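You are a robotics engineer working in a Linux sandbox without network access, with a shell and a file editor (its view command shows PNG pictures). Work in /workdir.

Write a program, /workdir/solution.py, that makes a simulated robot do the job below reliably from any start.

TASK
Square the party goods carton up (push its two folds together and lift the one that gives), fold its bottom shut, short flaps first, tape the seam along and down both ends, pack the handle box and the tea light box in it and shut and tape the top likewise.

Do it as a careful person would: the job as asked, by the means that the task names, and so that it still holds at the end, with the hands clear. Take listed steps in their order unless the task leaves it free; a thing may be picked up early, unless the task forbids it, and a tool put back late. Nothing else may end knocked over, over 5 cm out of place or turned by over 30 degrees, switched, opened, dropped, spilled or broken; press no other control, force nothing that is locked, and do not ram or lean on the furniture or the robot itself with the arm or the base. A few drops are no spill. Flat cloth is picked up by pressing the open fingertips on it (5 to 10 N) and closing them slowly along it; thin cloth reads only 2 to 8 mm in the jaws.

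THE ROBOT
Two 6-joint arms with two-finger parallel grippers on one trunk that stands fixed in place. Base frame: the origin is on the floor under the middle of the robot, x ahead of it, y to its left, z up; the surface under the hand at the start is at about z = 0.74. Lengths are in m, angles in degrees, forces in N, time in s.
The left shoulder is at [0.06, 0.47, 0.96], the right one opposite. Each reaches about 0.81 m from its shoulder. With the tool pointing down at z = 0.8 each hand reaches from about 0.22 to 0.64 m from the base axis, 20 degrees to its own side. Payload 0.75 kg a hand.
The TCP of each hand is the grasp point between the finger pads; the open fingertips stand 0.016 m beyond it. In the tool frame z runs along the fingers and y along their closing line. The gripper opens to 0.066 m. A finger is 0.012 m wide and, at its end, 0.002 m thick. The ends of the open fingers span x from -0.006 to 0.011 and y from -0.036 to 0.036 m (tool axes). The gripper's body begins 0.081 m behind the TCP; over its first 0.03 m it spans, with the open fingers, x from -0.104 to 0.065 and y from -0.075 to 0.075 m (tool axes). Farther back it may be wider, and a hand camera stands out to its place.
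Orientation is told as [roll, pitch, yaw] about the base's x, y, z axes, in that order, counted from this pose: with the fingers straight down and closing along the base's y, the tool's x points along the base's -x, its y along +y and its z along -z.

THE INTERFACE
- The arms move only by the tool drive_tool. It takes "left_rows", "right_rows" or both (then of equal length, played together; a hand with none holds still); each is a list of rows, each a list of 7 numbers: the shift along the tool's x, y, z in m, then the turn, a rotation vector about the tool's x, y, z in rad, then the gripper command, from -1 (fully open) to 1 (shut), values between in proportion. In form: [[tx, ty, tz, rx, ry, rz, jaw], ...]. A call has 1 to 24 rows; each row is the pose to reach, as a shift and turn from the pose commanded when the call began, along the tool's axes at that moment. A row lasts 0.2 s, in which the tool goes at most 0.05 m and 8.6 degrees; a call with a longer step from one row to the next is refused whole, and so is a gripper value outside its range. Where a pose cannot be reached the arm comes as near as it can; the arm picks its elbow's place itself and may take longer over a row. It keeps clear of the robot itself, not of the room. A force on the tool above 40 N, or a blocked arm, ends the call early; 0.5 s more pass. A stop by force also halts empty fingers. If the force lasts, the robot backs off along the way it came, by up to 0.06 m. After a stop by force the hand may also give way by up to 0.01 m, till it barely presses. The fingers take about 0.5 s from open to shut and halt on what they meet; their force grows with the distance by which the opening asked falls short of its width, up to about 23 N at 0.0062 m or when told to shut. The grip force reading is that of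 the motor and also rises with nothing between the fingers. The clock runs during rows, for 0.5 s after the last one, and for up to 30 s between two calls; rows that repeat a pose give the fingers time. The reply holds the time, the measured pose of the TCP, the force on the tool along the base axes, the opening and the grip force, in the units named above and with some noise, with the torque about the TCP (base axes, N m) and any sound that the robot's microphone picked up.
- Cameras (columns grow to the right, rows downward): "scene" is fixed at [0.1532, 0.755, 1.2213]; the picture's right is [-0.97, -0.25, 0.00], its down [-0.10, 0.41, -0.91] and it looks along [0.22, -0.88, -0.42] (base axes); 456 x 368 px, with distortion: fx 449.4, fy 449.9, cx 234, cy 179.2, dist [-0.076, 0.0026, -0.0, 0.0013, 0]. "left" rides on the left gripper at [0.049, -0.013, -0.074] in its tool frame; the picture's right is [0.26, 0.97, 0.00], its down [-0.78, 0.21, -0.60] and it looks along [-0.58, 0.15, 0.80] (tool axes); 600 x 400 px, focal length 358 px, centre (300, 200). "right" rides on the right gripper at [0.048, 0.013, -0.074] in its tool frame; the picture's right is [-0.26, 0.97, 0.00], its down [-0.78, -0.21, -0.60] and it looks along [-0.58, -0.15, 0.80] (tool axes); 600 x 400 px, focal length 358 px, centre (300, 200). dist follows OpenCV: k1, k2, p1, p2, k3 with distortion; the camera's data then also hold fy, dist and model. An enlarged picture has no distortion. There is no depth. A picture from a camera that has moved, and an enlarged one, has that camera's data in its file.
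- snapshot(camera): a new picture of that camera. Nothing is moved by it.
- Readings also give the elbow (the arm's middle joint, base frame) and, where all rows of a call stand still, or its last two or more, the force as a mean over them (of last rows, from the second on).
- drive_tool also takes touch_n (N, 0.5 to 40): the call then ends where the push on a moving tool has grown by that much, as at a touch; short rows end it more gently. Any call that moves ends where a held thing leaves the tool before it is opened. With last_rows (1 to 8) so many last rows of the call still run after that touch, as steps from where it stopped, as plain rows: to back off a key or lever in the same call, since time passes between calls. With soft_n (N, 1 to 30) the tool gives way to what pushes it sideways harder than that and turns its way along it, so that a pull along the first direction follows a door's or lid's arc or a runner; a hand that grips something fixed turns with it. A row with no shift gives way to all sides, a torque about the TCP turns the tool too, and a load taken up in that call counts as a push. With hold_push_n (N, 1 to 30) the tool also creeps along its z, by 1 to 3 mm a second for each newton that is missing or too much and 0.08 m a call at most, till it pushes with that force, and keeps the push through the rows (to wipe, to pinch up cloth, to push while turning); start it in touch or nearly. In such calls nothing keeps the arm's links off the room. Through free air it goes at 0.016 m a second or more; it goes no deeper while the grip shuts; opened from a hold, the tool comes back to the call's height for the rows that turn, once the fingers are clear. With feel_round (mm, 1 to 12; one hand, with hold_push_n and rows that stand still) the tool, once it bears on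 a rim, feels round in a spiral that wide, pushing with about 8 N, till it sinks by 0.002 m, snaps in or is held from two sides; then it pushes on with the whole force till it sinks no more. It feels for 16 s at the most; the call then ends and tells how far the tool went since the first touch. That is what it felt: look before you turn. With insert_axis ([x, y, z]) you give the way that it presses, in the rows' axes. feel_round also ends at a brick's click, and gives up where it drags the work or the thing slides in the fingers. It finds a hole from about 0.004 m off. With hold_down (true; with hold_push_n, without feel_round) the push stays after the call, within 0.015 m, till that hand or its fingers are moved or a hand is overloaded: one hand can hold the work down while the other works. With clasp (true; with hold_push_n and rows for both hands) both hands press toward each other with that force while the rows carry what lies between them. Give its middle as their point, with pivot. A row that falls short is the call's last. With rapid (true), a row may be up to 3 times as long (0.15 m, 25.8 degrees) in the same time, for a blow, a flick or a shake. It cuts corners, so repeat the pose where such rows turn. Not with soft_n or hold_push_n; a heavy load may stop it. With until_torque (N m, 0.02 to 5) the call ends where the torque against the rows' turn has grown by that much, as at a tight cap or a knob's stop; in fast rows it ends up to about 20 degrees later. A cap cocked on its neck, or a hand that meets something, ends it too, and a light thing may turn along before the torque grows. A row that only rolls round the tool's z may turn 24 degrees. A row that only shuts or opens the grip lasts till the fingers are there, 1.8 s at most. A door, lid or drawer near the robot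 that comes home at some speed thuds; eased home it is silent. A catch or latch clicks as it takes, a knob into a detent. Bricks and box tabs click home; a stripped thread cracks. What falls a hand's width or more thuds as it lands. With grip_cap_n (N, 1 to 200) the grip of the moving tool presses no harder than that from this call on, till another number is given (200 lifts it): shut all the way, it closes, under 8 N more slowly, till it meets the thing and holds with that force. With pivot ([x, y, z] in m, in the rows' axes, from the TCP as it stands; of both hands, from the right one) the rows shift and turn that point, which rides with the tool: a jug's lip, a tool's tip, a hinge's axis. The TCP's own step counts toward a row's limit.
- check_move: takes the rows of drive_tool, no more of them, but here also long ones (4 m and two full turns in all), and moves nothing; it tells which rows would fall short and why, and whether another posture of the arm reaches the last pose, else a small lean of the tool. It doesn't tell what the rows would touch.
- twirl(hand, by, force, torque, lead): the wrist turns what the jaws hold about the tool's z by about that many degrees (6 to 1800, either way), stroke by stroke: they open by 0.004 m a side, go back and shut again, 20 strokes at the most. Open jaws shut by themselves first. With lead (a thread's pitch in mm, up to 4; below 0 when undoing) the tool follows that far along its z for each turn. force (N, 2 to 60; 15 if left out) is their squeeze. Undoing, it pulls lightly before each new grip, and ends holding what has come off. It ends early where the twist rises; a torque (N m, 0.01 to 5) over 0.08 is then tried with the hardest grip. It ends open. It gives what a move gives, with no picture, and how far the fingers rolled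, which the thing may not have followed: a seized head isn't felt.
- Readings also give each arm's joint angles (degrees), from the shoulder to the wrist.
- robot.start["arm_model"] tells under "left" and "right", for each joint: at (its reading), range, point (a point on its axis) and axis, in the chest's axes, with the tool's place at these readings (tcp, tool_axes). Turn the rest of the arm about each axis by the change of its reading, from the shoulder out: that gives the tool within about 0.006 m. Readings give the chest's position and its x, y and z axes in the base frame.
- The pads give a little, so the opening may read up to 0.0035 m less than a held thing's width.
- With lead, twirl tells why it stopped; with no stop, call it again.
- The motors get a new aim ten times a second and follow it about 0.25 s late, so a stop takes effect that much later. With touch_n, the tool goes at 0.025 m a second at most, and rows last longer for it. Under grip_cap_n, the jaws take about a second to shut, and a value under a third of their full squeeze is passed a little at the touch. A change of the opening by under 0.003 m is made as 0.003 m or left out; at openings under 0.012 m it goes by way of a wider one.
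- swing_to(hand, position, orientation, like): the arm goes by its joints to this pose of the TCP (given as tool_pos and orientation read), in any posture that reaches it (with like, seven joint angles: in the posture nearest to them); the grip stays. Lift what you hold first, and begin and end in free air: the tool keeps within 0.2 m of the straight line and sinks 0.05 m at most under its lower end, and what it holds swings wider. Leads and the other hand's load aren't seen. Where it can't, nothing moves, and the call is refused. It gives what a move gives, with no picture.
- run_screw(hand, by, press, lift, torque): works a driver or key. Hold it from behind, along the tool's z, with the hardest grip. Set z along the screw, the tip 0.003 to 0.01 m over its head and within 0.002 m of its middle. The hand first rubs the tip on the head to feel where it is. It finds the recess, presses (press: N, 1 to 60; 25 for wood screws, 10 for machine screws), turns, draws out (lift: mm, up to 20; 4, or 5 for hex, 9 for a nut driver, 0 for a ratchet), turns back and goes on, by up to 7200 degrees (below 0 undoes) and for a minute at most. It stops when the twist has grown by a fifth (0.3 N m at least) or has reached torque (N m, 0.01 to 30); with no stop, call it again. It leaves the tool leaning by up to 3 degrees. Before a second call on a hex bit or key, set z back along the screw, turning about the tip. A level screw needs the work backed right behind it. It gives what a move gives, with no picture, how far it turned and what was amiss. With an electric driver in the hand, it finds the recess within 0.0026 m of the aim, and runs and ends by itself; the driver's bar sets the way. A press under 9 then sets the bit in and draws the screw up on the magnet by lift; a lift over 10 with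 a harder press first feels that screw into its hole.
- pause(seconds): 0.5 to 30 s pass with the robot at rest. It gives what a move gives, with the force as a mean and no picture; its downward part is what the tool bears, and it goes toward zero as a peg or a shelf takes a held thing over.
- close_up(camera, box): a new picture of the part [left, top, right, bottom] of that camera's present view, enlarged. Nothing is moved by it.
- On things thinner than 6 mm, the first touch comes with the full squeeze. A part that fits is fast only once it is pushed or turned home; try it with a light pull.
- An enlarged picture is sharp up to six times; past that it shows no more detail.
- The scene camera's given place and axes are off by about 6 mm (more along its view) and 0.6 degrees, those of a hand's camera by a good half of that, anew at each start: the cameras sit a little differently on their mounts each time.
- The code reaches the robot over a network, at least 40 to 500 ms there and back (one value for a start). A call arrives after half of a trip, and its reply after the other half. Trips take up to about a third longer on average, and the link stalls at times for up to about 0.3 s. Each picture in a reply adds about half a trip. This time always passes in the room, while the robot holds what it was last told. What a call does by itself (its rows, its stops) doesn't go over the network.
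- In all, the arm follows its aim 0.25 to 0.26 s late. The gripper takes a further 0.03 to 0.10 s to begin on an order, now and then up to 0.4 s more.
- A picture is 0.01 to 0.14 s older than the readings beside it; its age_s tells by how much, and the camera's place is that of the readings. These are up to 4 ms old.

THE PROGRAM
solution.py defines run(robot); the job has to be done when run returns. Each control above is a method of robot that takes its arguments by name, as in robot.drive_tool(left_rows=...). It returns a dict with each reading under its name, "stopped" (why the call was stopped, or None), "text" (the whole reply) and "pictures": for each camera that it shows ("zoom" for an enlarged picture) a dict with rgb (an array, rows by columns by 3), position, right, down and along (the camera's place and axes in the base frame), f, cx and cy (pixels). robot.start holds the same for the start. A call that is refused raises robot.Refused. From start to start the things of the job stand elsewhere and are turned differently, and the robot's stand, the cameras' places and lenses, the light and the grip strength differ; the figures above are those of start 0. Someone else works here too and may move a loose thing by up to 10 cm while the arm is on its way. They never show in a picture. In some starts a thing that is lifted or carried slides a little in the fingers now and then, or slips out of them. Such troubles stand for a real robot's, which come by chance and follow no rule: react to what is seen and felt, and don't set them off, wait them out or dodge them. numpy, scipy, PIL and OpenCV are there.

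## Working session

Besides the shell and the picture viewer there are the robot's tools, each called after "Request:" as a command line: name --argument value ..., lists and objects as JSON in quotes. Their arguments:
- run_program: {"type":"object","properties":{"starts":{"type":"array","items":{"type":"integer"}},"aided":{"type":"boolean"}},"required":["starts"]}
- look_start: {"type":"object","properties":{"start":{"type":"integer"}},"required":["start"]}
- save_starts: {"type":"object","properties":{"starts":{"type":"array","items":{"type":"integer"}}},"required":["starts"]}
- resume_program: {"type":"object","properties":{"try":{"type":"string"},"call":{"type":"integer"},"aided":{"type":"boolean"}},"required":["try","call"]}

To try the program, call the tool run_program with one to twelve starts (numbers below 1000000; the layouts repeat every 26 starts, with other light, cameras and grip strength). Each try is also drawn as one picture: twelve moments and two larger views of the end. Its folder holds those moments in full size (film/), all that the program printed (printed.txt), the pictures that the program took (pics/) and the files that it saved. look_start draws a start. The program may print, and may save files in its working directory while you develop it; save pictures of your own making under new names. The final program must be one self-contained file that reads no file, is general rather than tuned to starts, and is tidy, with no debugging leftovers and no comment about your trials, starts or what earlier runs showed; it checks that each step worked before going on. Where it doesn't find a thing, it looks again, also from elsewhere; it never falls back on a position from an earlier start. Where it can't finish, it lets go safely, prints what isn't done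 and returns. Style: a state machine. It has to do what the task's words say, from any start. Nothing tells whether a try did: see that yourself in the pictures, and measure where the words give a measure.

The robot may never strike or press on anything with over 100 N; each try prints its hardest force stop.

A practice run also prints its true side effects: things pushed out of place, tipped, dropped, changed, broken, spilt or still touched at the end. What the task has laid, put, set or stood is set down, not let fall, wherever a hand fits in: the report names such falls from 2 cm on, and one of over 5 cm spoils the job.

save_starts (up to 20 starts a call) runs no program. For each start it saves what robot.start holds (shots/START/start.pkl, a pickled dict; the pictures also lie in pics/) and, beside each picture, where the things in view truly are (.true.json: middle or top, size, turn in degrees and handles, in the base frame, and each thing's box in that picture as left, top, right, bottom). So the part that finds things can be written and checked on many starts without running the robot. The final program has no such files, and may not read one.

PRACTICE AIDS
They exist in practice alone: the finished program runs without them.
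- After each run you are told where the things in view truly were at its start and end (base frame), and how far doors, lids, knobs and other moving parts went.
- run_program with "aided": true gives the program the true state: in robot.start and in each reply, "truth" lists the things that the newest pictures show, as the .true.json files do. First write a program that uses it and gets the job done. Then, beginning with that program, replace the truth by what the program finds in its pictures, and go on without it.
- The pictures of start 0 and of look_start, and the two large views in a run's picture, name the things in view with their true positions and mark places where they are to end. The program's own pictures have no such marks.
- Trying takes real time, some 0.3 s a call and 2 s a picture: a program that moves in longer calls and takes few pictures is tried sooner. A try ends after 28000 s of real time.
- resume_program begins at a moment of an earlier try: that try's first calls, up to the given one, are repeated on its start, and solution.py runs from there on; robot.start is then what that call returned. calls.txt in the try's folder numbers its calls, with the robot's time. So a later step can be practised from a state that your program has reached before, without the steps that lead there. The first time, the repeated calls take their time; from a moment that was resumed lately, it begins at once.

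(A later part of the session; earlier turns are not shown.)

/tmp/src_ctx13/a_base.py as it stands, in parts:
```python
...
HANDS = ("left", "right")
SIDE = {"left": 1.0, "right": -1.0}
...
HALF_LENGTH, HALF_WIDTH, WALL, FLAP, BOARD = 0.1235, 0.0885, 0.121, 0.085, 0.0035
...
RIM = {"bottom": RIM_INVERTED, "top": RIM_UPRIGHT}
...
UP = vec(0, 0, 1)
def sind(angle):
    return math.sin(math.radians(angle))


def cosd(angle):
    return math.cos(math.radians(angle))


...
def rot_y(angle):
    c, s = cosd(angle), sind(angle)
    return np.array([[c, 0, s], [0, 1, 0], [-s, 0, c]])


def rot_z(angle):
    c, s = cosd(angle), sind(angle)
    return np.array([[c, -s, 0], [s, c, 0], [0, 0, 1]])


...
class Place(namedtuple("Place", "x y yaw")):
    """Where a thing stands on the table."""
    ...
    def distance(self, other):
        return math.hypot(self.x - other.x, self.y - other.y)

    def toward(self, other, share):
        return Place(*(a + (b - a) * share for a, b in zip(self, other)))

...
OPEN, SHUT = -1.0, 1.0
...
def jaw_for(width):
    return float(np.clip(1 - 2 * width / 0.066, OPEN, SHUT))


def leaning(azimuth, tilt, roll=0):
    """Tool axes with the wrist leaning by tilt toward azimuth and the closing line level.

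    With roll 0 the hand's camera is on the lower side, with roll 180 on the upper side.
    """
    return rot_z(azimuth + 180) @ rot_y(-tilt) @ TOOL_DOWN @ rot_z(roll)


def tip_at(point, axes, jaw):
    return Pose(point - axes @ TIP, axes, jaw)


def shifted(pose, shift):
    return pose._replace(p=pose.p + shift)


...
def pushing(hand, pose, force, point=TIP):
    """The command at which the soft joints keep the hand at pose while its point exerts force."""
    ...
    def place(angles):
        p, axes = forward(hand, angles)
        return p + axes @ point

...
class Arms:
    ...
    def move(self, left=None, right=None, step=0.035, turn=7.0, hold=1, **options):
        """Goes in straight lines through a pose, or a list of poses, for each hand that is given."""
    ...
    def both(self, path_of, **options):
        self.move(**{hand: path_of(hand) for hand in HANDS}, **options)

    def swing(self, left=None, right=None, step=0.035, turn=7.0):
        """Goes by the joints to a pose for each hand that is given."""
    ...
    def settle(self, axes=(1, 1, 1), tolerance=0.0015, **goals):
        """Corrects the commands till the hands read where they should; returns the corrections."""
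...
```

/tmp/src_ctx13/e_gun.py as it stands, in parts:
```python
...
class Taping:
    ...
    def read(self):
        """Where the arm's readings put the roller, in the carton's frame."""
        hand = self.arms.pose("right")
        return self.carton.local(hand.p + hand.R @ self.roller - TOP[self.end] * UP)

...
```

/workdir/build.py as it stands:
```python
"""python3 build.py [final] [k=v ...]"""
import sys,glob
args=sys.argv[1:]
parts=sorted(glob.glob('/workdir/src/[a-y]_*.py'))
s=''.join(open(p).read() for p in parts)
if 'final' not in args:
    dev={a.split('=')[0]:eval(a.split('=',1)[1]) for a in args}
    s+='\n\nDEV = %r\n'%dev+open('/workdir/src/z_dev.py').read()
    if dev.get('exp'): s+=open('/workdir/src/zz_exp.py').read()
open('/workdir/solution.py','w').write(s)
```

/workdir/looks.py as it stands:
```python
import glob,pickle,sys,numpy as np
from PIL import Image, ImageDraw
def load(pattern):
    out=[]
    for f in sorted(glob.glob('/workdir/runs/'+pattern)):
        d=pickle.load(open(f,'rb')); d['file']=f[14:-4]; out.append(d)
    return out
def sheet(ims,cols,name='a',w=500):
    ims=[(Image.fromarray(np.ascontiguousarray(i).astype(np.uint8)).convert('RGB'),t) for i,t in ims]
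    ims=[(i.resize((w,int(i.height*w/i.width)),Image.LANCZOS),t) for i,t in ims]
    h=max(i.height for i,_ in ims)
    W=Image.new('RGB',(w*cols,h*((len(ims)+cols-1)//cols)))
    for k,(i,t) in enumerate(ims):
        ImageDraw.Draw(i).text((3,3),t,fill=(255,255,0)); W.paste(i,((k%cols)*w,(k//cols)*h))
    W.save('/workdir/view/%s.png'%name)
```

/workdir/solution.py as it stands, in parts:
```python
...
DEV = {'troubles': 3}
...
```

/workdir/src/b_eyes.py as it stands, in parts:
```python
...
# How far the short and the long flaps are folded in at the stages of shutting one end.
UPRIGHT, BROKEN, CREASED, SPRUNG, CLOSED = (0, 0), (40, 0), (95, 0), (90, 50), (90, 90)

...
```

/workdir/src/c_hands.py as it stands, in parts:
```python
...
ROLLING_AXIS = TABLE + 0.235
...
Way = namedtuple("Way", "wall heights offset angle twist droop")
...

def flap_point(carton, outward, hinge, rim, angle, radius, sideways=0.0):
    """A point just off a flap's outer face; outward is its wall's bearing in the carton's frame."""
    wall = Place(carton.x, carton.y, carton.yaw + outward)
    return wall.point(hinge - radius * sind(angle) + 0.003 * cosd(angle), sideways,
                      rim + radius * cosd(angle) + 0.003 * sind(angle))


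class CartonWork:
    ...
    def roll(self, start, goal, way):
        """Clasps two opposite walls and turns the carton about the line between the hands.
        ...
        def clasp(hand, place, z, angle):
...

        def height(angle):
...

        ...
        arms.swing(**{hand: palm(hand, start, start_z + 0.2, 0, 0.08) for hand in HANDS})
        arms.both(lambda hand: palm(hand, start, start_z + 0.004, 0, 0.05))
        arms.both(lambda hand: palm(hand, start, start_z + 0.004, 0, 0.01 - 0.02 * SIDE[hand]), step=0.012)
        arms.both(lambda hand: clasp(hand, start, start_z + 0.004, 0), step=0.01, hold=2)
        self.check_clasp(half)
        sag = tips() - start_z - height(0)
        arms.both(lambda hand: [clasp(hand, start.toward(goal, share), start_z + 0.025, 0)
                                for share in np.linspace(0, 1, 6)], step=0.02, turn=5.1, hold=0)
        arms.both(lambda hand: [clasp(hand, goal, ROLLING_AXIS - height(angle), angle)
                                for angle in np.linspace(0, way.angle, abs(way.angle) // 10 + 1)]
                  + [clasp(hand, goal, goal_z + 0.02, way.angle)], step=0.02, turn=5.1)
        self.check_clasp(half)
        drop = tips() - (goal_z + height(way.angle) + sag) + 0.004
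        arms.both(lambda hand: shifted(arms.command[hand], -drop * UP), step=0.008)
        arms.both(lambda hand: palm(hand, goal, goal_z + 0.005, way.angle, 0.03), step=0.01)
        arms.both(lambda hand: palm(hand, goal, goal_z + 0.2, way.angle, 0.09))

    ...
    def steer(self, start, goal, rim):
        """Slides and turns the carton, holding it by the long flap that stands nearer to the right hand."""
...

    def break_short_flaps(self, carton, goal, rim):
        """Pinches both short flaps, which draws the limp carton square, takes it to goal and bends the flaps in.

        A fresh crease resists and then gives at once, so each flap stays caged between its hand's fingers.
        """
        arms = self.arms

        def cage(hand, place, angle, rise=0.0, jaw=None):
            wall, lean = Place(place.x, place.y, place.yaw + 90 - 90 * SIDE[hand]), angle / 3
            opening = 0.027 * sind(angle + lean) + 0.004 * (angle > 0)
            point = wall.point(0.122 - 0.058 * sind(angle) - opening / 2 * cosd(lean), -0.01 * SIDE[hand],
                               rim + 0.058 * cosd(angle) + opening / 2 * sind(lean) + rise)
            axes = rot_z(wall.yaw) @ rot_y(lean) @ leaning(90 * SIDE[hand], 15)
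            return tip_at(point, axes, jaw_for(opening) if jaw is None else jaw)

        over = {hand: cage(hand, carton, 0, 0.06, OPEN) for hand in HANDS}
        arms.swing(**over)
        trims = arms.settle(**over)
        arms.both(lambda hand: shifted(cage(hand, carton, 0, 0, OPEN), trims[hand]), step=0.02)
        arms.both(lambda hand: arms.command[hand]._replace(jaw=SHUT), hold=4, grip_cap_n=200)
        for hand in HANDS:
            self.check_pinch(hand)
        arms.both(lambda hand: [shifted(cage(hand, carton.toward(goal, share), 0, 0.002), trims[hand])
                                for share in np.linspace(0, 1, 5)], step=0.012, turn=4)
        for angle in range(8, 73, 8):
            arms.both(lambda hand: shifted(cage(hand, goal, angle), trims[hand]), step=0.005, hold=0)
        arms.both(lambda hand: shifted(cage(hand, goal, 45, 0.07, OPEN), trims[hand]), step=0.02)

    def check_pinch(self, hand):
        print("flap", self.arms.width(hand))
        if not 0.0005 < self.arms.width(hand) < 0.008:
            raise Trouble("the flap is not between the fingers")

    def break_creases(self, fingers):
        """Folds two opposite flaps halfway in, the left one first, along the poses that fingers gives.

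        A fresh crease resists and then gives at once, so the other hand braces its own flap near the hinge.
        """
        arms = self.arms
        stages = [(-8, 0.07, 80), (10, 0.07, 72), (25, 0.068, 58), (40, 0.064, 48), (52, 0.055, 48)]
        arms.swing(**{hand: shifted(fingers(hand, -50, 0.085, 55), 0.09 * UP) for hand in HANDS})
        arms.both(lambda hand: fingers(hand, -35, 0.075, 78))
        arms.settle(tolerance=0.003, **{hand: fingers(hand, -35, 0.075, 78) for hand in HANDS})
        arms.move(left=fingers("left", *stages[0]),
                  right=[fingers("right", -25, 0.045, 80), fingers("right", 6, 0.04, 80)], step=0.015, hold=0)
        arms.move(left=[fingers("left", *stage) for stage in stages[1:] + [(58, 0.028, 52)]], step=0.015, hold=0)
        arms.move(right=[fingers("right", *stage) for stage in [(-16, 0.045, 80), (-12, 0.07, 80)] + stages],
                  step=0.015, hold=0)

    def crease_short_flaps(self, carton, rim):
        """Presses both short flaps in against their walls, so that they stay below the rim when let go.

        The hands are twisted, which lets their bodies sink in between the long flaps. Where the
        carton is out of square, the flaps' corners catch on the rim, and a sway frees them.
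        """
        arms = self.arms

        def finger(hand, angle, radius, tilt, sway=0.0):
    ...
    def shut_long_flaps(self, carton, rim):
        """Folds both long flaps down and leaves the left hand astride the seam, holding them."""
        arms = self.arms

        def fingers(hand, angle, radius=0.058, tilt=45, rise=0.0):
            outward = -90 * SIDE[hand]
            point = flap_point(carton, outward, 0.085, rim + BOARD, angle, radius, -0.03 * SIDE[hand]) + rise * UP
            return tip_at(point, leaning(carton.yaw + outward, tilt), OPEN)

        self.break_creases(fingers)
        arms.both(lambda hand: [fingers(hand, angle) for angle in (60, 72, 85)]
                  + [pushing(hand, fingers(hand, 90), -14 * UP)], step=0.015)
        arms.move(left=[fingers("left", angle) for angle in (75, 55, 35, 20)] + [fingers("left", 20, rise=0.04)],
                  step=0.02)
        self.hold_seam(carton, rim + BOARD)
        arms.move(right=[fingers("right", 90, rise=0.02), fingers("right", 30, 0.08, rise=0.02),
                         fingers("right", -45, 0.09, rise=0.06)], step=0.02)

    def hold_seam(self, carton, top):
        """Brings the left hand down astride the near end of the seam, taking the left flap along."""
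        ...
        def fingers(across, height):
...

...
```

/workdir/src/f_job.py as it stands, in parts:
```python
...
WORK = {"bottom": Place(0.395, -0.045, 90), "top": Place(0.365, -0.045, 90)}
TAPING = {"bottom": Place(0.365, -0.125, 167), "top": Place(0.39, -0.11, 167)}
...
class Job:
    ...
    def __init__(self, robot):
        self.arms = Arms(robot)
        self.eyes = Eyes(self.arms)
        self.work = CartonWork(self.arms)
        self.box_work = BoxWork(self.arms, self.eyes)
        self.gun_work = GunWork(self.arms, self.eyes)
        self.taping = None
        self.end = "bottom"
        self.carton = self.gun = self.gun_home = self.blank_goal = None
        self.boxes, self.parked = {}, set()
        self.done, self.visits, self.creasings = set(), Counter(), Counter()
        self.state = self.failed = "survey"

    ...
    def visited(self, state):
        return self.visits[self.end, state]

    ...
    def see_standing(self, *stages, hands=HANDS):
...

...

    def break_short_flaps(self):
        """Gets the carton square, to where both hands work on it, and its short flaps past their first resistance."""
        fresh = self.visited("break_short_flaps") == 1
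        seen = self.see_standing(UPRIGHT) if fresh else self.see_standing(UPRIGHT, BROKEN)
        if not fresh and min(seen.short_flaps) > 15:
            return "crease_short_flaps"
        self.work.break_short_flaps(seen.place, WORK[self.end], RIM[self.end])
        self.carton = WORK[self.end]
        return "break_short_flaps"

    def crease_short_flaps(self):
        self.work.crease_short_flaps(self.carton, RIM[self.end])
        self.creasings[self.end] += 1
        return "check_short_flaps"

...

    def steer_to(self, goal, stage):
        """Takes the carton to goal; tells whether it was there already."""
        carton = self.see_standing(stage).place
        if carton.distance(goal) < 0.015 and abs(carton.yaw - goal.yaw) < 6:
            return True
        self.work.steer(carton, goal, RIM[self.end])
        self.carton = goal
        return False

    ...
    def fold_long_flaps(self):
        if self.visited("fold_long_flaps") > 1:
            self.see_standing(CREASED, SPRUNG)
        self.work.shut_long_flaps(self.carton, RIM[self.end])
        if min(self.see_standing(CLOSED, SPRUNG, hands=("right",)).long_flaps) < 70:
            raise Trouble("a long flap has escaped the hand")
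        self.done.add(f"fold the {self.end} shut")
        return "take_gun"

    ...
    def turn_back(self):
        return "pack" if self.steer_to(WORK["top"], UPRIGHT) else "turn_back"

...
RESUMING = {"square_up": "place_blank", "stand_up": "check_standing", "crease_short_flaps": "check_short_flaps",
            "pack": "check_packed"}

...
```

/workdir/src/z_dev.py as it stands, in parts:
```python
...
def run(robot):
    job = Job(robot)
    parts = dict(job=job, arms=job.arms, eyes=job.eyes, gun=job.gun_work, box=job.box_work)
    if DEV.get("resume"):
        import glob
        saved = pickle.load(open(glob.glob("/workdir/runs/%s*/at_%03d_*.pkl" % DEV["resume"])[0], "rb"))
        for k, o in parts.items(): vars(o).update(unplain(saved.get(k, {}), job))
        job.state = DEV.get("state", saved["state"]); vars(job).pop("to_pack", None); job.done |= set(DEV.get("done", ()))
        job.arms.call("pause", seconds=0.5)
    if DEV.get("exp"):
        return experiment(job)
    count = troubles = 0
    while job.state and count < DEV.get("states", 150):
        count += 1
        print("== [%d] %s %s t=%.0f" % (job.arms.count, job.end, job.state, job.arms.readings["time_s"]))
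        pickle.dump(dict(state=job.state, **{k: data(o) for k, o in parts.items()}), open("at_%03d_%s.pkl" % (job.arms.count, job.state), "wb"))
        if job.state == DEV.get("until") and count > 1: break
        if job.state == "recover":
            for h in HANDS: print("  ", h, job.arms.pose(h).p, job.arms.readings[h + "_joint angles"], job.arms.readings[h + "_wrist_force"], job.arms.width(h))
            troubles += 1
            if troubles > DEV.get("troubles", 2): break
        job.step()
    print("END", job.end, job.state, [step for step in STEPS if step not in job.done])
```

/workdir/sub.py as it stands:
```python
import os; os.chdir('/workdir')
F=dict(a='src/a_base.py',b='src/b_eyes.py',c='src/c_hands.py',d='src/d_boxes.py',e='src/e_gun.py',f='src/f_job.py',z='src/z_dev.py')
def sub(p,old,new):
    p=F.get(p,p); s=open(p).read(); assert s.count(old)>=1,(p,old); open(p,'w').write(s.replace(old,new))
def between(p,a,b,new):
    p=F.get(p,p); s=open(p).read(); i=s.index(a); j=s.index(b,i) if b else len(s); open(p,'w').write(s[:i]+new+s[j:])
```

```bash
cd /workdir; cat > /tmp/p1.py <<'EOF'
import sys; sys.path.insert(0,'/workdir')
from sub import *
sub('c','''

def flap_point(''','''CARRY_LEVEL = {end: Way(-90, (rim - WALL / 2,) * 2, (0, 0), 0, 15, 0) for end, rim in RIM.items()}

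# A pair of flaps: the left hand's wall, its hinge's distance from the middle and height over the rim, how
# far toward the robot the hands pinch and tilt, their outward lean at the outset and the end, and the bend.
Flaps = namedtuple("Flaps", "wall hinge lift nearer tilt leans bend")
SHORT_FLAPS = Flaps(0, HALF_LENGTH - BOARD / 2, 0, -0.01, 15, (0, 24), 72)
LONG_FLAPS = Flaps(-90, HALF_WIDTH - BOARD / 2, BOARD, 0.03, 25, (6, 33), 60)


def flap_point(''')
between('c','    def break_short_flaps(','    def check_pinch','''    def break_creases(self, flaps, angles, carton, goal, rim):
        """Pinches two opposite flaps, which draws the limp carton square, takes it to goal and bends the flaps in.

        A fresh crease resists and then gives at once, so each flap stays caged between its hand's fingers.
        angles tells how far each hand's flap leans in already.
        """
        arms = self.arms

        def cage(hand, place, angle, rise=0.0, jaw=None):
            wall, angle = Place(place.x, place.y, place.yaw + flaps.wall + 90 - 90 * SIDE[hand]), max(angle, angles[hand])
            lean = np.interp(angle, (0, flaps.bend), flaps.leans)
            opening = 0.027 * sind(angle + lean) + 0.004 if angle else 0
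            point = wall.point(flaps.hinge - 0.058 * sind(angle) - opening / 2 * cosd(lean), flaps.nearer * SIDE[hand],
                               rim + flaps.lift + 0.058 * cosd(angle) + opening / 2 * sind(lean) + rise)
            axes = rot_z(wall.yaw) @ rot_y(lean + 150 * rise) @ leaning(90 * SIDE[hand], flaps.tilt)
            return tip_at(point, axes, jaw_for(opening) if jaw is None else jaw)

        over = {hand: cage(hand, carton, 0, 0.06, OPEN) for hand in HANDS}
        arms.swing(**over)
        trims = arms.settle(**over)
        arms.both(lambda hand: shifted(cage(hand, carton, 0, 0, OPEN), trims[hand]), step=0.02)
        arms.both(lambda hand: shifted(cage(hand, carton, 0), trims[hand]), hold=4, grip_cap_n=200)
        for hand in HANDS:
            if not angles[hand]:
                self.check_pinch(hand)
        arms.both(lambda hand: [shifted(cage(hand, carton.toward(goal, share), 0, 0.002), trims[hand])
                                for share in np.linspace(0, 1, 5)], step=0.012, turn=4)
        for angle in np.linspace(0, flaps.bend, 10)[1:]:
            arms.both(lambda hand: shifted(cage(hand, goal, angle), trims[hand]), step=0.005, hold=0)
        arms.both(lambda hand: shifted(cage(hand, goal, 40, 0.06), trims[hand]), step=0.02)

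''')
between('c','    def break_creases(self, fingers):','    def crease_short_flaps','')
between('c','''        def fingers(hand, angle, radius=0.058''','''        self.hold_seam(carton, rim + BOARD)''','''        def fingers(hand, angle, radius=0.058, tilt=45, rise=0.0):
            outward, sideways = -90 * SIDE[hand], 0.03 * (hand == "right")
            point = flap_point(carton, outward, 0.085, rim + BOARD, angle, radius, sideways) + rise * UP
            return tip_at(point, leaning(carton.yaw + outward, tilt), OPEN)

        arms.swing(**{hand: fingers(hand, -10, 0.07, 55, 0.05) for hand in HANDS})
        arms.both(lambda hand: fingers(hand, -5, 0.066, 55))
        arms.both(lambda hand: [fingers(hand, 30, 0.064, 50), fingers(hand, 50, 0.062)]
                  + [fingers(hand, angle) for angle in (62, 74, 85)] + [pushing(hand, fingers(hand, 90), -14 * UP)],
                  step=0.012)
        arms.move(left=[fingers("left", angle) for angle in (75, 55, 35)] + [fingers("left", 20, tilt=52, rise=0.04)],
                  step=0.02)
''')
sub('c','''        arms.both(lambda hand: [clasp(hand, goal, ROLLING_AXIS - height(angle), angle)
                                for angle in np.linspace(0, way.angle, abs(way.angle) // 10 + 1)]
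''','''        arms.both(lambda hand: [clasp(hand, goal, ROLLING_AXIS - height(angle), angle)
                                for angle in np.linspace(0, way.angle, abs(way.angle) // 10 + 1) if way.angle]
''')
between('f','    def break_short_flaps(self):','    def crease_short_flaps','''    def break_creases(self, flaps, angles, goal, state):
        """Bends the flaps in unless both are seen to lean in; tells whether they were."""
        angles = {hand: angle * (angle > 15 and self.bends[self.end, state] > 0) for hand, angle in zip(HANDS, angles)}
        if all(angles.values()):
            return True
        self.work.break_creases(flaps, angles, self.carton, goal, RIM[self.end])
        self.carton = goal
        self.bends[self.end, state] += 1
        return False

    def break_short_flaps(self):
        """Gets the carton square, to where both hands work on it, and its short flaps past their first resistance."""
        seen = self.see_standing(UPRIGHT, *[BROKEN] * (self.visited("break_short_flaps") > 1))
        broken = self.break_creases(SHORT_FLAPS, seen.short_flaps, WORK[self.end], "short")
        return "crease_short_flaps" if broken else "break_short_flaps"

''')
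sub('f','self.creasings[self.end] += 1','self.bends[self.end, "down"] += 1')
sub('f','self.creasings[self.end]','self.bends[self.end, "down"]')
sub('f','self.creasings =','self.bends =')
between('f','    def steer_to(self','''        self.work.shut_long_flaps''','''    def steer_to(self, goal, seen, within):
        """Takes the carton to goal, by a long flap while these stand up; tells whether it was there already."""
        if seen.place.distance(goal) < within and abs(seen.place.yaw - goal.yaw) < 400 * within:
            return True
        if self.bends[self.end, "long"]:
            self.work.roll(seen.place, goal, CARRY_LEVEL[self.end])
        else:
            self.work.steer(seen.place, goal, RIM[self.end])
        self.carton = goal
        return False

    def turn_for_taping(self):
        """Turns the seam's line toward the robot and takes the long flaps past their first resistance."""
        seen = self.see_standing(CREASED, *[AJAR, SPRUNG] * (self.bends[self.end, "long"] > 0))
        if not self.steer_to(TAPING[self.end], seen, 0.025):
            return "turn_for_taping"
        broken = self.break_creases(LONG_FLAPS, seen.long_flaps[::-1], TAPING[self.end], "long")
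        return "fold_long_flaps" if broken else "turn_for_taping"

    def fold_long_flaps(self):
''')
sub('f','self.steer_to(WORK["top"], UPRIGHT)','self.steer_to(WORK["top"], self.see_standing(UPRIGHT), 0.015)')
sub('f','''            "pack": "check_packed"}''','''            "fold_long_flaps": "turn_for_taping", "pack": "check_packed"}''')
sub('b','UPRIGHT, BROKEN, CREASED, SPRUNG, CLOSED = (0, 0), (40, 0), (95, 0), (90, 50), (90, 90)','UPRIGHT, BROKEN, CREASED, AJAR, SPRUNG, CLOSED = (0, 0), (32, 0), (95, 0), (92, 25), (90, 50), (90, 90)')
sub('z','''        job.state = DEV.get("state", saved["state"]);''','''        vars(job).pop("creasings", None); job.state = DEV.get("state", saved["state"]);''')
EOF
python3 /tmp/p1.py; python3 build.py "resume=('113_start7',137)" "state='turn_for_taping'" "until='take_gun'" "spy='scene'" loud=1; awk '/bottom take_gun/{p=1} p{print}' runs/113_start0/log.txt | cut -c1-170 | grep -v "seam " | head -50
```

```text
== [187] bottom take_gun t=339
   [190] gun (413 -619 10.4) sup 0.84
   [195] gun_below (414 -616 9.2)err(6 4 -3.8) sup 0.94
== [205] bottom tape_far_end t=386
   [209] roller (377 -130 163.3)err(1 3 -1.7) at (-162 45 987) hand (128 27 177) err (2 2 1) sup 0.76 0.82
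   [212] roller (374 -128 163.3)err(-2 5 -1.7) at (-178 3 958) hand (131 18 180) err (-12 2 1) sup 0.73 0.84
   [227] roller_on_top (-73 -1) sup 0.60
   [229] roller_on_top (-60 1) sup 0.65
   [231] roller_on_top (-41 -3) true (-40 -9) sup 0.57
   [233] roller_on_top (-18 -5) true (-17 -11) sup 0.66
   [235] roller_on_top (5 -3) true (7 -12) sup 0.76
   [237] roller_on_top (25 1) true (26 -8) sup 0.76
   [239] roller_on_top (42 5) true (44 -8) sup 0.66
== [246] bottom tape_near_end t=449
== [318] bottom check_tape t=552
rips {'far': 4, 'top': 11, 'near': 1}
   [326] standing (381 -119 165.4)err(1 3 0.4) skew -3 short [88. 85.] long [89. 94.] | bbf=90 fbf=90 lbf=92 lw=88 sup 0.84
== [331] bottom tape_far_end t=579
   [335] roller (376 -119 164.8) at (-146 -41 961) hand (96 36 202) sup 0.68 0.81
   [338] roller UNSEEN sup 0.66 0.32
tape_far_end: the roller is not seen
== [338] bottom recover t=587
   left [ 0.2989 -0.0957  0.9661] [72.8, 37.7, 0.0, 56.7, -20.2, 61.9, 40.7] [-1.1, -2.7, 17.1] 0.0658
   right [ 0.4814 -0.1429  1.1909] [38.6, 19.1, 0.0, 44.6, -2.1, 82.9, -41.5] [-11.1, -7.9, -13.3] 0.0226
== [339] bottom tape_far_end t=590
   [343] roller UNSEEN sup 0.65 0.41
tape_far_end: the roller is not seen
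== [343] bottom recover t=594
   left [ 0.2989 -0.0958  0.9661] [72.8, 37.7, 0.0, 56.8, -20.2, 61.8, 40.7] [-0.4, -1.6, 17.0] 0.0658
   right [ 0.4824 -0.147   1.1854] [38.1, 17.9, 0.0, 47.4, -1.7, 81.2, -42.3] [-11.0, -8.3, -13.9] 0.0226
== [344] bottom tape_far_end t=597
   [348] roller UNSEEN sup 0.67 0.41
tape_far_end: the roller is not seen
== [348] bottom recover t=600
   left [ 0.2989 -0.0958  0.9661] [72.8, 37.7, 0.0, 56.8, -20.2, 61.8, 40.7] [-1.2, -0.1, 16.1] 0.0658
   right [ 0.4847 -0.1452  1.1854] [38.1, 18.8, 0.0, 46.2, -1.9, 81.6, -42.2] [2.9, 2.9, 1.2] 0.0226
== [349] bottom tape_far_end t=604
   [353] roller UNSEEN sup 0.65 0.42
tape_far_end: the roller is not seen
== [353] bottom recover t=607
   left [ 0.2989 -0.0958  0.9661] [72.8, 37.7, 0.0, 56.8, -20.3, 61.7, 40.7] [-1.4, 1.0, 16.7] 0.0658
   right [ 0.4818 -0.1443  1.1859] [38.5, 18.4, 0.0, 46.7, -2.1, 81.6, -41.7] [-11.6, -8.4, -14.3] 0.0226
END bottom recover ['tape the bottom', 'pack the handle box', 'pack the tea light box', 'fold the top shut', 'tape the top', 'put the tape gun back']
```

Request:
resume_program --try "113_start7" --call 137 --aided true

```text
start 7: the program ran to its end; ended at 294 s after 63 calls; force stops 0; side effects: parcel back bottom is still touched; parcel front bottom is still touched; picture: runs/114_start7/film.png
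truly, at the start (base frame, m): party goods carton middle [0.387, -0.025, 0.742], turned -90.0 degrees; handle box middle [0.359, 0.245, 0.759], turned -70.0 degrees; party goods carton inside top [0.332, -0.025, 0.828], turned -90.0 degrees; tea light box middle [0.573, 0.256, 0.758], turned 177.0 degrees; party goods carton left bottom flap middle [0.287, 0.011, 0.749], turned to 0.0 degrees (shut 90.0, open 0.0); party goods carton front bottom flap middle [0.283, -0.025, 0.742], turned to 0.0 degrees (shut 90.0, open 0.0); party goods carton back bottom flap middle [0.282, -0.194, 0.752], turned to 0.0 degrees (shut 90.0, open 0.0); party goods carton left wall middle [0.387, 0.01, 0.749], turned to 2.0 degrees (shut 90.0, open 0.0); party goods carton back wall middle [0.386, -0.195, 0.752], turned to 178.0 degrees (shut 90.0, open 0.0); party goods carton left top flap middle [0.487, 0.009, 0.749], turned to 0.0 degrees (shut 90.0, open 0.0); party goods carton front top flap middle [0.491, -0.026, 0.742], turned to 0.0 degrees (shut 90.0, open 0.0); party goods carton back top flap middle [0.49, -0.196, 0.752], turned to 0.0 degrees (shut 90.0, open 0.0)
truly, at the end (base frame, m): party goods carton middle [0.34, -0.209, 0.886], turned -13.0 degrees; handle box middle [0.37, 0.28, 0.759], turned 3.0 degrees; party goods carton inside top [0.359, -0.124, 0.94], turned -13.0 degrees; tea light box middle [0.573, 0.256, 0.758], turned 177.0 degrees; party goods carton left bottom flap middle [0.285, -0.109, 0.942], turned to 91.2 degrees (shut 90.0, open 0.0); party goods carton back bottom flap middle [0.375, -0.083, 0.946], turned to 90.3 degrees (shut 90.0, open 0.0); party goods carton left wall middle [0.244, -0.098, 0.886], turned to 87.7 degrees (shut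 90.0, open 0.0); party goods carton front bottom flap middle [0.35, -0.167, 0.947], turned to 89.2 degrees (shut 90.0, open 0.0); party goods carton back wall middle [0.385, -0.041, 0.886], turned to 92.3 degrees (shut 90.0, open 0.0); party goods carton right bottom flap middle [0.44, -0.141, 0.942], turned to 90.9 degrees (shut 90.0, open 0.0); party goods carton left top flap middle [0.244, -0.098, 0.786], turned to 0.0 degrees (shut 90.0, open 0.0); party goods carton back top flap middle [0.386, -0.036, 0.782], turned to -6.7 degrees (shut 90.0, open 0.0); party goods carton right wall middle [0.481, -0.152, 0.886], turned to 87.7 degrees (shut 90.0, open 0.0); party goods carton front top flap middle [0.342, -0.202, 0.782], turned to 8.7 degrees (shut 90.0, open 0.0); party goods carton right top flap middle [0.481, -0.152, 0.786], turned to -0.0 degrees (shut 90.0, open 0.0)
truly, parts that move: party goods carton left bottom flap turns from 90 (shut) to 0 (open) degrees: 0 at the start, -4.2 to 162.8 on the way, 91.2 at the end; party goods carton front bottom flap turns from 90 (shut) to 0 (open) degrees: 0 at the start, -5.3 to 90.3 on the way, 89.2 at the end; party goods carton back bottom flap turns from 90 (shut) to 0 (open) degrees: 0 at the start, -5.3 to 90.3 on the way, 90.3 at the end; party goods carton left wall turns from 90 (shut) to 0 (open) degrees: 2 at the start, 2 to 130.4 on the way, 87.7 at the end; party goods carton back wall turns from 90 (shut) to 0 (open) degrees: 178 at the start, 49.6 to 178 on the way, 92.3 at the end; party goods carton left top flap turns from 90 (shut) to 0 (open) degrees: 0 at the start, 0 to 0 on the way, 0 at the end; party goods carton front top flap turns from 90 (shut) to 0 (open) degrees: 0 at the start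, -3.7 to 8.7 on the way, 8.7 at the end; party goods carton back top flap turns from 90 (shut) to 0 (open) degrees: 0 at the start, -6.7 to 5 on the way, -6.7 at the end
== [138] bottom turn_for_taping t=232
   [143] standing (365 -121 169.0)err(9 4 0.0) skew -3 short [ 87. 103.] long [ 0. -1.] | lbf=91 lw=88 rbf=91 sup 0.88
flap 0.0031
flap 0.0029
== [173] bottom turn_for_taping t=261
   [178] standing (370 -117 165.2)err(7 3 0.2) skew -2 short [89. 97.] long [25. 29.] | bbf=29 fbf=24 lbf=91 lw=88 rbf=91 sup 0.78 0.90 0.87
== [178] bottom fold_long_flaps t=266
   [200] standing (356 -120 166.5)err(-7 5 -0.5) skew -1 short [86. 85.] long [93. 93.] | bbf=90 btf=-7 fbf=89 ftf=9 lbf=91 lw=88 rbf=91 sup 0.85 0.78
== [200] bottom take_gun t=293
END bottom take_gun ['tape the bottom', 'pack the handle box', 'pack the tea light box', 'fold the top shut', 'tape the top', 'put the tape gun back']
```

```bash
cd /workdir; cut -c1-200 runs/114_start7/trace.txt | grep -v "swing" | tail -28; echo; cut -c1-120 runs/113_start0/tape.txt | awk -F'[][]' '$2>240 && $2<320'
```

```text
[139] see:1676 l (257 174 1217) d(-1 -3 0) F(4 -6 7) w66 r (260 -423 1216) d(2 -4 -1) F(4 -1 6) w66   C [ 356 -124  886] -11.0 90 lw [87.7, 91.2, 91.0, None]
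[144] break_creases:1087 l (351 -28 1066) d(-1 2 -1) F(-6 10 -5) w66 r (319 -202 1072) d(-0 -2 5) F(-1 0 3) w66   C [ 356 -124  886] -11.0 90 lw [87.7, 91.2, 91.0, 0.0]
[146] break_creases:1088 l (352 -31 1068) d(-1 1 -1) F(-5 12 -6) w66 r (320 -200 1067) d(0 -2 4) F(2 1 3) w66   C [ 356 -124  886] -11.0 90 lw [87.7, 91.2, 91.0, 0.0]
[148] break_creases:1089 l (354 -33 1015) d(1 -1 6) F(2 -1 3) w66 r (322 -199 1008) d(2 -1 5) F(0 -1 2) w66   C [ 356 -124  886] -11.0 90 lw [87.7, 91.2, 91.0, 0.0]
[150] break_creases:1090 l (354 -33 1014) d(1 -1 5) F(-2 3 2) w3 r (321 -199 1007) d(2 -1 4) F(-1 -2 2) w3   C [ 357 -124  887] -11.0 90 lw [87.7, 91.2, 91.0, 0.0]
[152] break_creases:1094 l (355 -35 1014) d(-1 1 3) F(-6 14 -2) w3 r (319 -202 1006) d(2 -1 1) F(2 -0 0) w3   C [ 356 -126  887] -12.0 90 lw [87.7, 91.2, 91.0, 0.0]
[154] break_creases:1097 l (356 -45 1009) d(2 3 0) F(-3 6 -0) w11 r (319 -192 1006) d(0 -4 2) F(-2 -5 2) w12   C [ 357 -125  887] -12.0 90 lw [87.7, 91.2, 91.0, 0.0]
[156] break_creases:1097 l (361 -50 1011) d(9 6 2) F(1 3 3) w16 r (322 -183 1006) d(1 -3 3) F(0 -0 5) w17   C [ 362 -123  887] -14.0 90 lw [87.7, 91.2, 91.0, 0.0]
[158] break_creases:1097 l (361 -57 1006) d(11 7 -2) F(5 -5 8) w21 r (325 -176 1004) d(2 -4 2) F(-0 -0 7) w21   C [ 362 -122  886] -14.0 90 lw [87.7, 91.2, 90.9, 0.0]
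[160] break_creases:1097 l (361 -65 1004) d(12 7 -2) F(4 -7 9) w25 r (327 -170 1003) d(2 -5 3) F(-0 -2 7) w24   C [ 363 -122  886] -14.0 90 lw [87.7, 91.2, 90.9, 0.0]
[162] break_creases:1097 l (360 -70 1003) d(14 8 -1) F(2 2 6) w26 r (330 -163 1002) d(3 -5 4) F(-1 -2 8) w28   C [ 364 -123  886] -15.0 90 lw [87.7, 91.2, 90.9, 0.0]
[164] break_creases:1097 l (359 -77 1000) d(14 8 -1) F(4 -4 9) w30 r (331 -156 1001) d(4 -4 6) F(-2 -6 10) w30   C [ 366 -121  886] -15.0 90 lw [87.7, 91.2, 90.9, 0.0]
[166] break_creases:1097 l (358 -81 1001) d(14 9 4) F(2 -0 11) w30 r (333 -152 995) d(4 -5 4) F(-1 -3 9) w36   C [ 365 -127  886] -15.0 90 lw [87.7, 91.2, 90.9, 0.0]
[168] break_creases:1097 l (361 -85 998) d(18 9 5) F(3 0 10) w33 r (336 -148 997) d(6 -6 10) F(-2 -3 12) w37   C [ 369 -124  886] -15.0 90 lw [87.7, 91.2, 90.9, 0.0]
[170] break_creases:1097 l (359 -89 985) d(17 8 -3) F(6 -3 5) w32 r (337 -141 998) d(6 -2 16) F(-4 -5 18) w37   C [ 370 -118  886] -15.0 90 lw [87.7, 91.2, 90.9, 0.0]
[172] break_creases:1098 l (347 -85 1043) d(2 -1 -18) F(0 0 -5) w29 r (327 -153 1048) d(-1 -1 -7) F(1 1 -4) w28   C [ 363 -120  886] -15.0 90 lw [87.7, 91.2, 90.9, 0.0]
[174] see:1676 l (259 170 1212) d(1 -3 -5) F(2 -4 1) w66 r (258 -427 1212) d(1 -4 -5) F(1 1 -4) w66   C [ 363 -120  886] -15.0 90 lw [87.7, 91.2, 90.9, None]
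[179] shut_long_flaps:1148 l (395 -18 1070) d(-1 2 2) F(-2 1 2) w66 r (374 -224 1071) d(1 -2 3) F(2 0 3) w66   C [ 363 -120  886] -15.0 90 lw [87.7, 91.2, 90.9, 0.0]
[181] shut_long_flaps:1149 l (397 -26 1018) d(2 1 3) F(2 -2 2) w66 r (376 -216 1020) d(0 -1 5) F(0 -1 4) w66   C [ 363 -120  886] -15.0 90 lw [87.7, 91.2, 90.9, 0.0]
[183] shut_long_flaps:1150 l (378 -94 947) d(2 -7 25) F(4 -5 14) w66 r (391 -150 951) d(3 5 16) F(-0 -1 12) w66   C [ 365 -114  886] -13.0 90 lw [87.7, 91.2, 90.9, 0.0]
[185] shut_long_flaps:1153 l (391 -53 1031) d(4 -2 -14) F(12 -12 2) w66   C [ 365 -114  886] -13.0 90 lw [87.7, 91.2, 90.9, 0.0]
[187] hold_seam:1166 l (308 -52 1038) d(0 -3 -12) F(5 -16 3) w66   C [ 365 -114  886] -13.0 90 lw [87.7, 91.2, 90.9, 0.0]
[189] hold_seam:1167 l (305 -59 1011) d(-1 -0 1) F(1 -1 2) w66   C [ 365 -114  886] -13.0 90 lw [87.7, 91.2, 90.9, 0.0]
[191] hold_seam:1169 l (295 -95 962) d(0 3 4) F(-4 13 5) w66   C [ 364 -120  886] -13.0 90 lw [87.7, 91.2, 90.9, 0.0]
[193] hold_seam:1171 l (293 -101 955) d(-0 -7 31) F(-4 6 19) w66   C [ 363 -125  886] -13.0 90 lw [87.7, 91.2, 90.9, 0.0]
[195] shut_long_flaps:1156 r (363 -271 1070) d(2 -1 -1) F(6 2 2) w66   C [ 363 -125  886] -13.0 90 lw [87.7, 91.2, 90.9, 0.0]
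[197] see:1676 r (266 -418 1212) d(3 -2 -5) F(2 1 -4) w66   C [ 363 -125  886] -13.0 90 lw [87.7, 91.2, 90.9, 0.0]

[244] (79 -33 51) side 3 read (65 2 -7) est (62 3)  T0.97 w24.3  rip
[245] (97 -36 56) side 1 read (79 0 -8) est (77 2)  T0.99 w24.5 
[246] (115 -35 57) side -1 read (100 -2 -9) est (98 -0)  T1.08 w24.6  rip
[247] (123 -33 57) side -0 read (109 -1 -9) est (107 0)  T1.00 w24.6  rip
[248] (131 -33 57) side -0 read (128 -4 -13) est (125 -3)  T0.07 w24.5 
[249] (139 -33 57) side -0 read (137 3 -31) est (135 4)  T-0.46 w23.2  rip
[250] (139 -14 57) side -0 read (138 3 -16) est (135 5)  T-0.44 w23.2 
[251] (127 -14 57) side 6 read (129 8 -14) est (126 10)  T-0.36 w23.2 
[252] (120 -14 57) side 6 read (121 9 -16) est (119 11)  T-0.44 w23.2 
[253] (113 -14 57) side 6 read (115 10 -16) est (112 12)  T-0.42 w23.2 
[254] (106 -14 57) side 6 read (108 9 -17) est (105 11)  T-0.42 w23.2 
[255] (99 -14 57) side 6 read (102 9 -18) est (100 11)  T-0.51 w23.2 
[256] (92 -14 57) side 6 read (102 8 -19) est (100 10)  T-0.70 w23.2 
[257] (85 -14 57) side 6 read (100 7 -21) est (98 9)  T-0.90 w23.4 
[258] (82 -26 57) side 6 read (100 5 -31) est (97 7)  T-1.01 w23.4 
[259] (82 -38 57) side 6 read (99 5 -39) est (97 7)  T-0.99 w23.4 
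[260] (81 -50 57) side 6 read (99 5 -52) est (96 6)  T-1.04 w23.4 
[261] (81 -62 57) side 6 read (98 4 -62) est (96 6)  T-1.01 w23.4 
[262] (144 -62 57) side 6 read (140 8 -59) est (138 10)  T-0.45 w23.4  snap
[263] (139 -14 57) side 6 read (138 9 -20) est (135 23)  T-0.46 w23.4 
[264] (127 -14 57) side -7 read (126 1 -20) est (124 15)  T-0.44 w23.4 
[265] (120 -14 57) side -7 read (123 -4 -18) est (121 11)  T-0.49 w23.4 
[266] (113 -14 57) side -7 read (115 -4 -18) est (113 11)  T-0.44 w23.4 
[267] (106 -14 57) side -7 read (108 -2 -18) est (106 12)  T-0.45 w23.4 
[268] (99 -14 57) side -7 read (101 -2 -18) est (99 12)  T-0.47 w23.4 
[269] (92 -14 57) side -7 read (101 -5 -20) est (99 10)  T-0.66 w23.4 
[270] (85 -14 57) side -7 read (100 -7 -22) est (98 8)  T-0.92 w23.4 
[271] (82 -26 57) side -7 read (99 -10 -31) est (97 5)  T-0.99 w23.4 
[272] (81 -38 57) side -7 read (99 -9 -39) est (96 6)  T-0.95 w23.4 
[273] (81 -50 57) side -7 read (98 -10 -49) est (96 5)  T-0.97 w23.4 
[274] (80 -62 57) side -7 read (98 -11 -63) est (96 4)  T-0.96 w23.4 
[275] (144 -62 57) side -7 read (142 -4 -60) est (139 11)  T-0.42 w23.4 
[276] (139 -14 57) side -7 read (140 -3 -20) est (137 -15)  T-0.47 w23.4 
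[277] (127 -14 57) side 19 read (126 19 -16) est (124 8)  T-0.39 w23.4 
[278] (120 -14 57) side 19 read (122 21 -16) est (119 10)  T-0.34 w23.4 
[279] (113 -14 57) side 19 read (115 22 -17) est (113 11)  T-0.40 w23.4 
[280] (106 -14 57) side 19 read (107 23 -17) est (105 11)  T-0.40 w23.4 
[281] (99 -14 57) side 19 read (102 22 -17) est (100 11)  T-0.44 w23.4 
[282] (92 -14 57) side 19 read (101 20 -19) est (99 9)  T-0.74 w23.4 
[283] (85 -14 57) side 19 read (100 19 -22) est (98 7)  T-0.99 w23.4 
[284] (82 -26 57) side 19 read (99 17 -30) est (97 6)  T-1.01 w23.4 
[285] (81 -38 57) side 19 read (98 17 -38) est (96 5)  T-1.04 w23.4 
[286] (80 -50 57) side 19 read (98 15 -50) est (96 4)  T-1.02 w23.4 
[287] (80 -62 57) side 19 read (97 15 -61) est (95 4)  T-1.00 w23.4 
[288] (144 -62 57) side 19 read (141 21 -58) est (138 9)  T-0.45 w23.4 
[289] (139 -14 57) side 19 read (139 21 -19) est (137 48)  T-0.47 w23.4 
[290] (127 -14 57) side -19 read (126 -11 -14) est (123 16)  T-0.49 w23.4 
[291] (120 -14 57) side -19 read (123 -15 -15) est (120 13)  T-0.47 w23.4 
[292] (113 -14 57) side -19 read (115 -16 -19) est (113 12)  T-0.46 w23.4 
[293] (106 -14 57) side -19 read (108 -16 -21) est (106 12)  T-0.48 w23.4 
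[294] (99 -14 57) side -19 read (101 -15 -20) est (99 12)  T-0.48 w23.4 
[295] (92 -14 57) side -19 read (100 -18 -22) est (98 10)  T-0.68 w23.4 
[296] (85 -14 57) side -19 read (100 -20 -23) est (97 8)  T-0.89 w23.4 
[297] (78 -14 57) side -19 read (99 -22 -25) est (96 6)  T-1.10 w23.4  rip
[298] (81 -26 57) side -19 read (98 -21 -30) est (96 6)  T-0.99 w23.4 
[299] (80 -38 57) side -19 read (98 -21 -40) est (95 7)  T-1.01 w23.4 
[300] (80 -50 57) side -19 read (97 -21 -52) est (95 7)  T-1.03 w23.4 
[301] (79 -62 57) side -19 read (97 -22 -63) est (94 6)  T-0.97 w23.5 
[302] (144 -62 57) side -19 read (143 -16 -61) est (140 11)  T-0.46 w23.4 
[303] (139 -14 57) side -19 read (140 -16 -21) est (137 -40)  T-0.43 w23.4 
[304] (127 -14 57) side 33 read (128 32 -15) est (126 7)  T-0.42 w23.4 
[305] (120 -14 57) side 33 read (122 35 -14) est (120 10)  T-0.36 w23.4 
[306] (113 -14 57) side 33 read (115 35 -15) est (113 11)  T-0.40 w23.4 
[307] (106 -14 57) side 33 read (107 35 -15) est (105 11)  T-0.43 w23.4 
[308] (99 -14 57) side 33 read (101 36 -16) est (99 12)  T-0.42 w23.4 
[309] (92 -14 57) side 33 read (101 34 -19) est (98 10)  T-0.67 w23.4 
[310] (85 -14 57) side 33 read (99 31 -21) est (97 7)  T-0.93 w23.4 
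[311] (78 -14 57) side 33 read (98 30 -23) est (96 5)  T-1.16 w23.7 
[312] (80 -26 57) side 33 read (97 30 -28) est (95 6)  T-1.07 w23.7 
[313] (79 -38 57) side 33 read (97 30 -39) est (95 5)  T-1.03 w23.7 
[314] (79 -50 57) side 33 read (97 29 -50) est (94 5)  T-1.07 w23.7 
[315] (79 -62 57) side 33 read (96 29 -62) est (94 4)  T-1.07 w23.7 
[316] (144 -62 57) side 33 read (141 33 -61) est (138 9)  T-0.51 w23.5 
[317] (190 70 46) side 33 read (193 32 68) est (191 60)  T-0.37 w23.5  snap
```

```bash
cd /workdir; ls runs/113_start0/ | grep "look_3\|look_2"; cat > /tmp/v.py <<'EOF'
exec(open('/workdir/vt.py').read())
ims=[]
for n in sys.argv[2:]:
    for d in load(sys.argv[1]+'/look_%s_*.pkl'%n):
        for c,p in d['pictures'].items():
            ims.append((np.clip((p['rgb']/255)**0.75*255,0,255),d['file']+' '+c))
sheet(ims,3 if len(ims)>4 else 2,w=600)
EOF
python3 /tmp/v.py 113_start0 212 326 338; for s in 19 14; do cut -c1-120 runs/113_start$s/tape.txt | grep -B1 -A14 "\-14 57) .*" | head -24; echo; done
```

```text
look_209_roller.pkl
look_212_roller.pkl
look_227_roller_on_top.pkl
look_229_roller_on_top.pkl
look_231_roller_on_top.pkl
look_233_roller_on_top.pkl
look_235_roller_on_top.pkl
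look_237_roller_on_top.pkl
look_239_roller_on_top.pkl
look_321_bare_seam.pkl
look_326_standing.pkl
look_335_roller.pkl
look_338_roller.pkl
look_343_roller.pkl
look_348_roller.pkl
look_353_roller.pkl
[201] (146 -47 57) side 0 read (146 3 -41) est (134 4)  T-0.37 w23.0 
[202] (146 -14 57) side 0 read (146 3 -15) est (134 4)  T-0.49 w23.0 
[203] (134 -14 57) side 8 read (136 10 -14) est (124 11)  T-0.39 w23.0 
[204] (127 -14 57) side 8 read (128 11 -14) est (117 12)  T-0.48 w23.0 
[205] (120 -14 57) side 8 read (123 10 -15) est (111 11)  T-0.49 w23.0 
[206] (113 -14 57) side 8 read (123 9 -17) est (111 10)  T-0.83 w23.0 
[207] (106 -14 57) side 8 read (121 6 -19) est (109 7)  T-0.96 w23.2  rip
[208] (99 -14 57) side 8 read (119 4 -20) est (107 5)  T-1.10 w23.7 
[209] (101 -26 57) side 8 read (118 5 -27) est (106 6)  T-1.04 w23.7 
[210] (100 -38 57) side 8 read (118 5 -38) est (106 6)  T-1.06 w23.7  rip
[211] (100 -50 57) side 8 read (117 5 -51) est (105 5)  T-1.08 w23.7 
[212] (99 -62 57) side 8 read (117 4 -62) est (105 4)  T-1.07 w23.7 
[213] (151 -62 57) side 8 read (148 11 -58) est (136 12)  T-0.48 w23.7 
[214] (146 -14 57) side 8 read (145 12 -16) est (133 25)  T-0.49 w23.7 
[215] (134 -14 57) side -7 read (133 1 -15) est (122 15)  T-0.44 w23.7 
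[216] (127 -14 57) side -7 read (129 -3 -16) est (117 11)  T-0.47 w23.7 
[217] (120 -14 57) side -7 read (123 -3 -17) est (111 11)  T-0.49 w23.7 
[218] (113 -14 57) side -7 read (119 -4 -17) est (107 10)  T-0.56 w23.7 
[219] (106 -14 57) side -7 read (118 -6 -19) est (106 8)  T-0.84 w23.7 
[220] (99 -14 57) side -7 read (118 -9 -22) est (106 5)  T-1.09 w23.7  rip
[221] (100 -26 57) side -7 read (117 -8 -29) est (105 5)  T-1.07 w23.7  rip
[222] (99 -38 57) side -7 read (117 -9 -39) est (105 4)  T-0.96 w23.7 
[223] (99 -50 57) side -7 read (116 -11 -50) est (105 3)  T-1.09 w23.7 
[224] (98 -62 57) side -7 read (116 -11 -62) est (104 3)  T-1.05 w23.7 

[271] (148 -52 57) side 8 read (147 10 -48) est (133 3)  T-0.34 w21.8 
[272] (148 -14 57) side 8 read (146 11 -17) est (132 4)  T-0.46 w21.8 
[273] (136 -14 57) side 15 read (135 18 -14) est (122 11)  T-0.36 w21.7 
[274] (129 -14 57) side 15 read (133 17 -16) est (119 10)  T-0.54 w21.7 
[275] (122 -14 57) side 15 read (132 14 -16) est (119 7)  T-0.68 w21.8 
[276] (115 -14 57) side 15 read (130 13 -18) est (116 6)  T-0.82 w21.8  rip
[277] (108 -14 57) side 15 read (124 13 -19) est (111 6)  T-0.91 w22.3 
[278] (106 -26 57) side 15 read (123 11 -26) est (109 4)  T-0.93 w22.4  rip
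[279] (105 -38 57) side 15 read (120 11 -37) est (106 4)  T-0.94 w22.6  rip
[280] (102 -50 57) side 15 read (119 11 -50) est (105 4)  T-0.94 w22.7 
[281] (101 -62 57) side 15 read (118 10 -62) est (104 3)  T-0.96 w22.7 
[282] (153 -62 57) side 15 read (149 15 -59) est (135 8)  T-0.44 w22.8 
[283] (190 70 46) side 15 read (192 14 67) est (178 7)  T-0.36 w22.8  snap
[501] (-166 10 11) side -4 read (-162 1 14) est (-162 1)  T-0.03 w21.7 
[502] (-156 -54 3) side -4 read (-153 -2 -46) est (-153 -2)  T-0.13 w21.7 
[503] (-102 -54 -5) side -15 read (-130 1 -46) est (-130 1)  T1.05 w21.8  rip
[504] (-103 -38 -3) side -15 read (-129 2 -48) est (-129 2)  T0.81 w21.8 
[505] (-102 -22 0) side -17 read (-128 -2 -30) est (-128 -2)  T0.49 w21.8  rip
[506] (-97 -9 3) side -15 read (-127 2 -14) est (-127 2)  T0.61 w21.8  rip
[507] (-94 2 6) side -16 read (-121 -4 4) est (-121 -4)  T0.47 w21.8  rip
[508] (-114 14 12) side -2 read (-118 4 10) est (-118 4)  T-0.21 w21.8 
--
[537] (146 -55 57) side 14 read (142 16 -47) est (130 5)  T-0.37 w21.7 
[538] (146 -14 57) side 14 read (141 16 -16) est (130 6)  T-0.48 w21.7 
```

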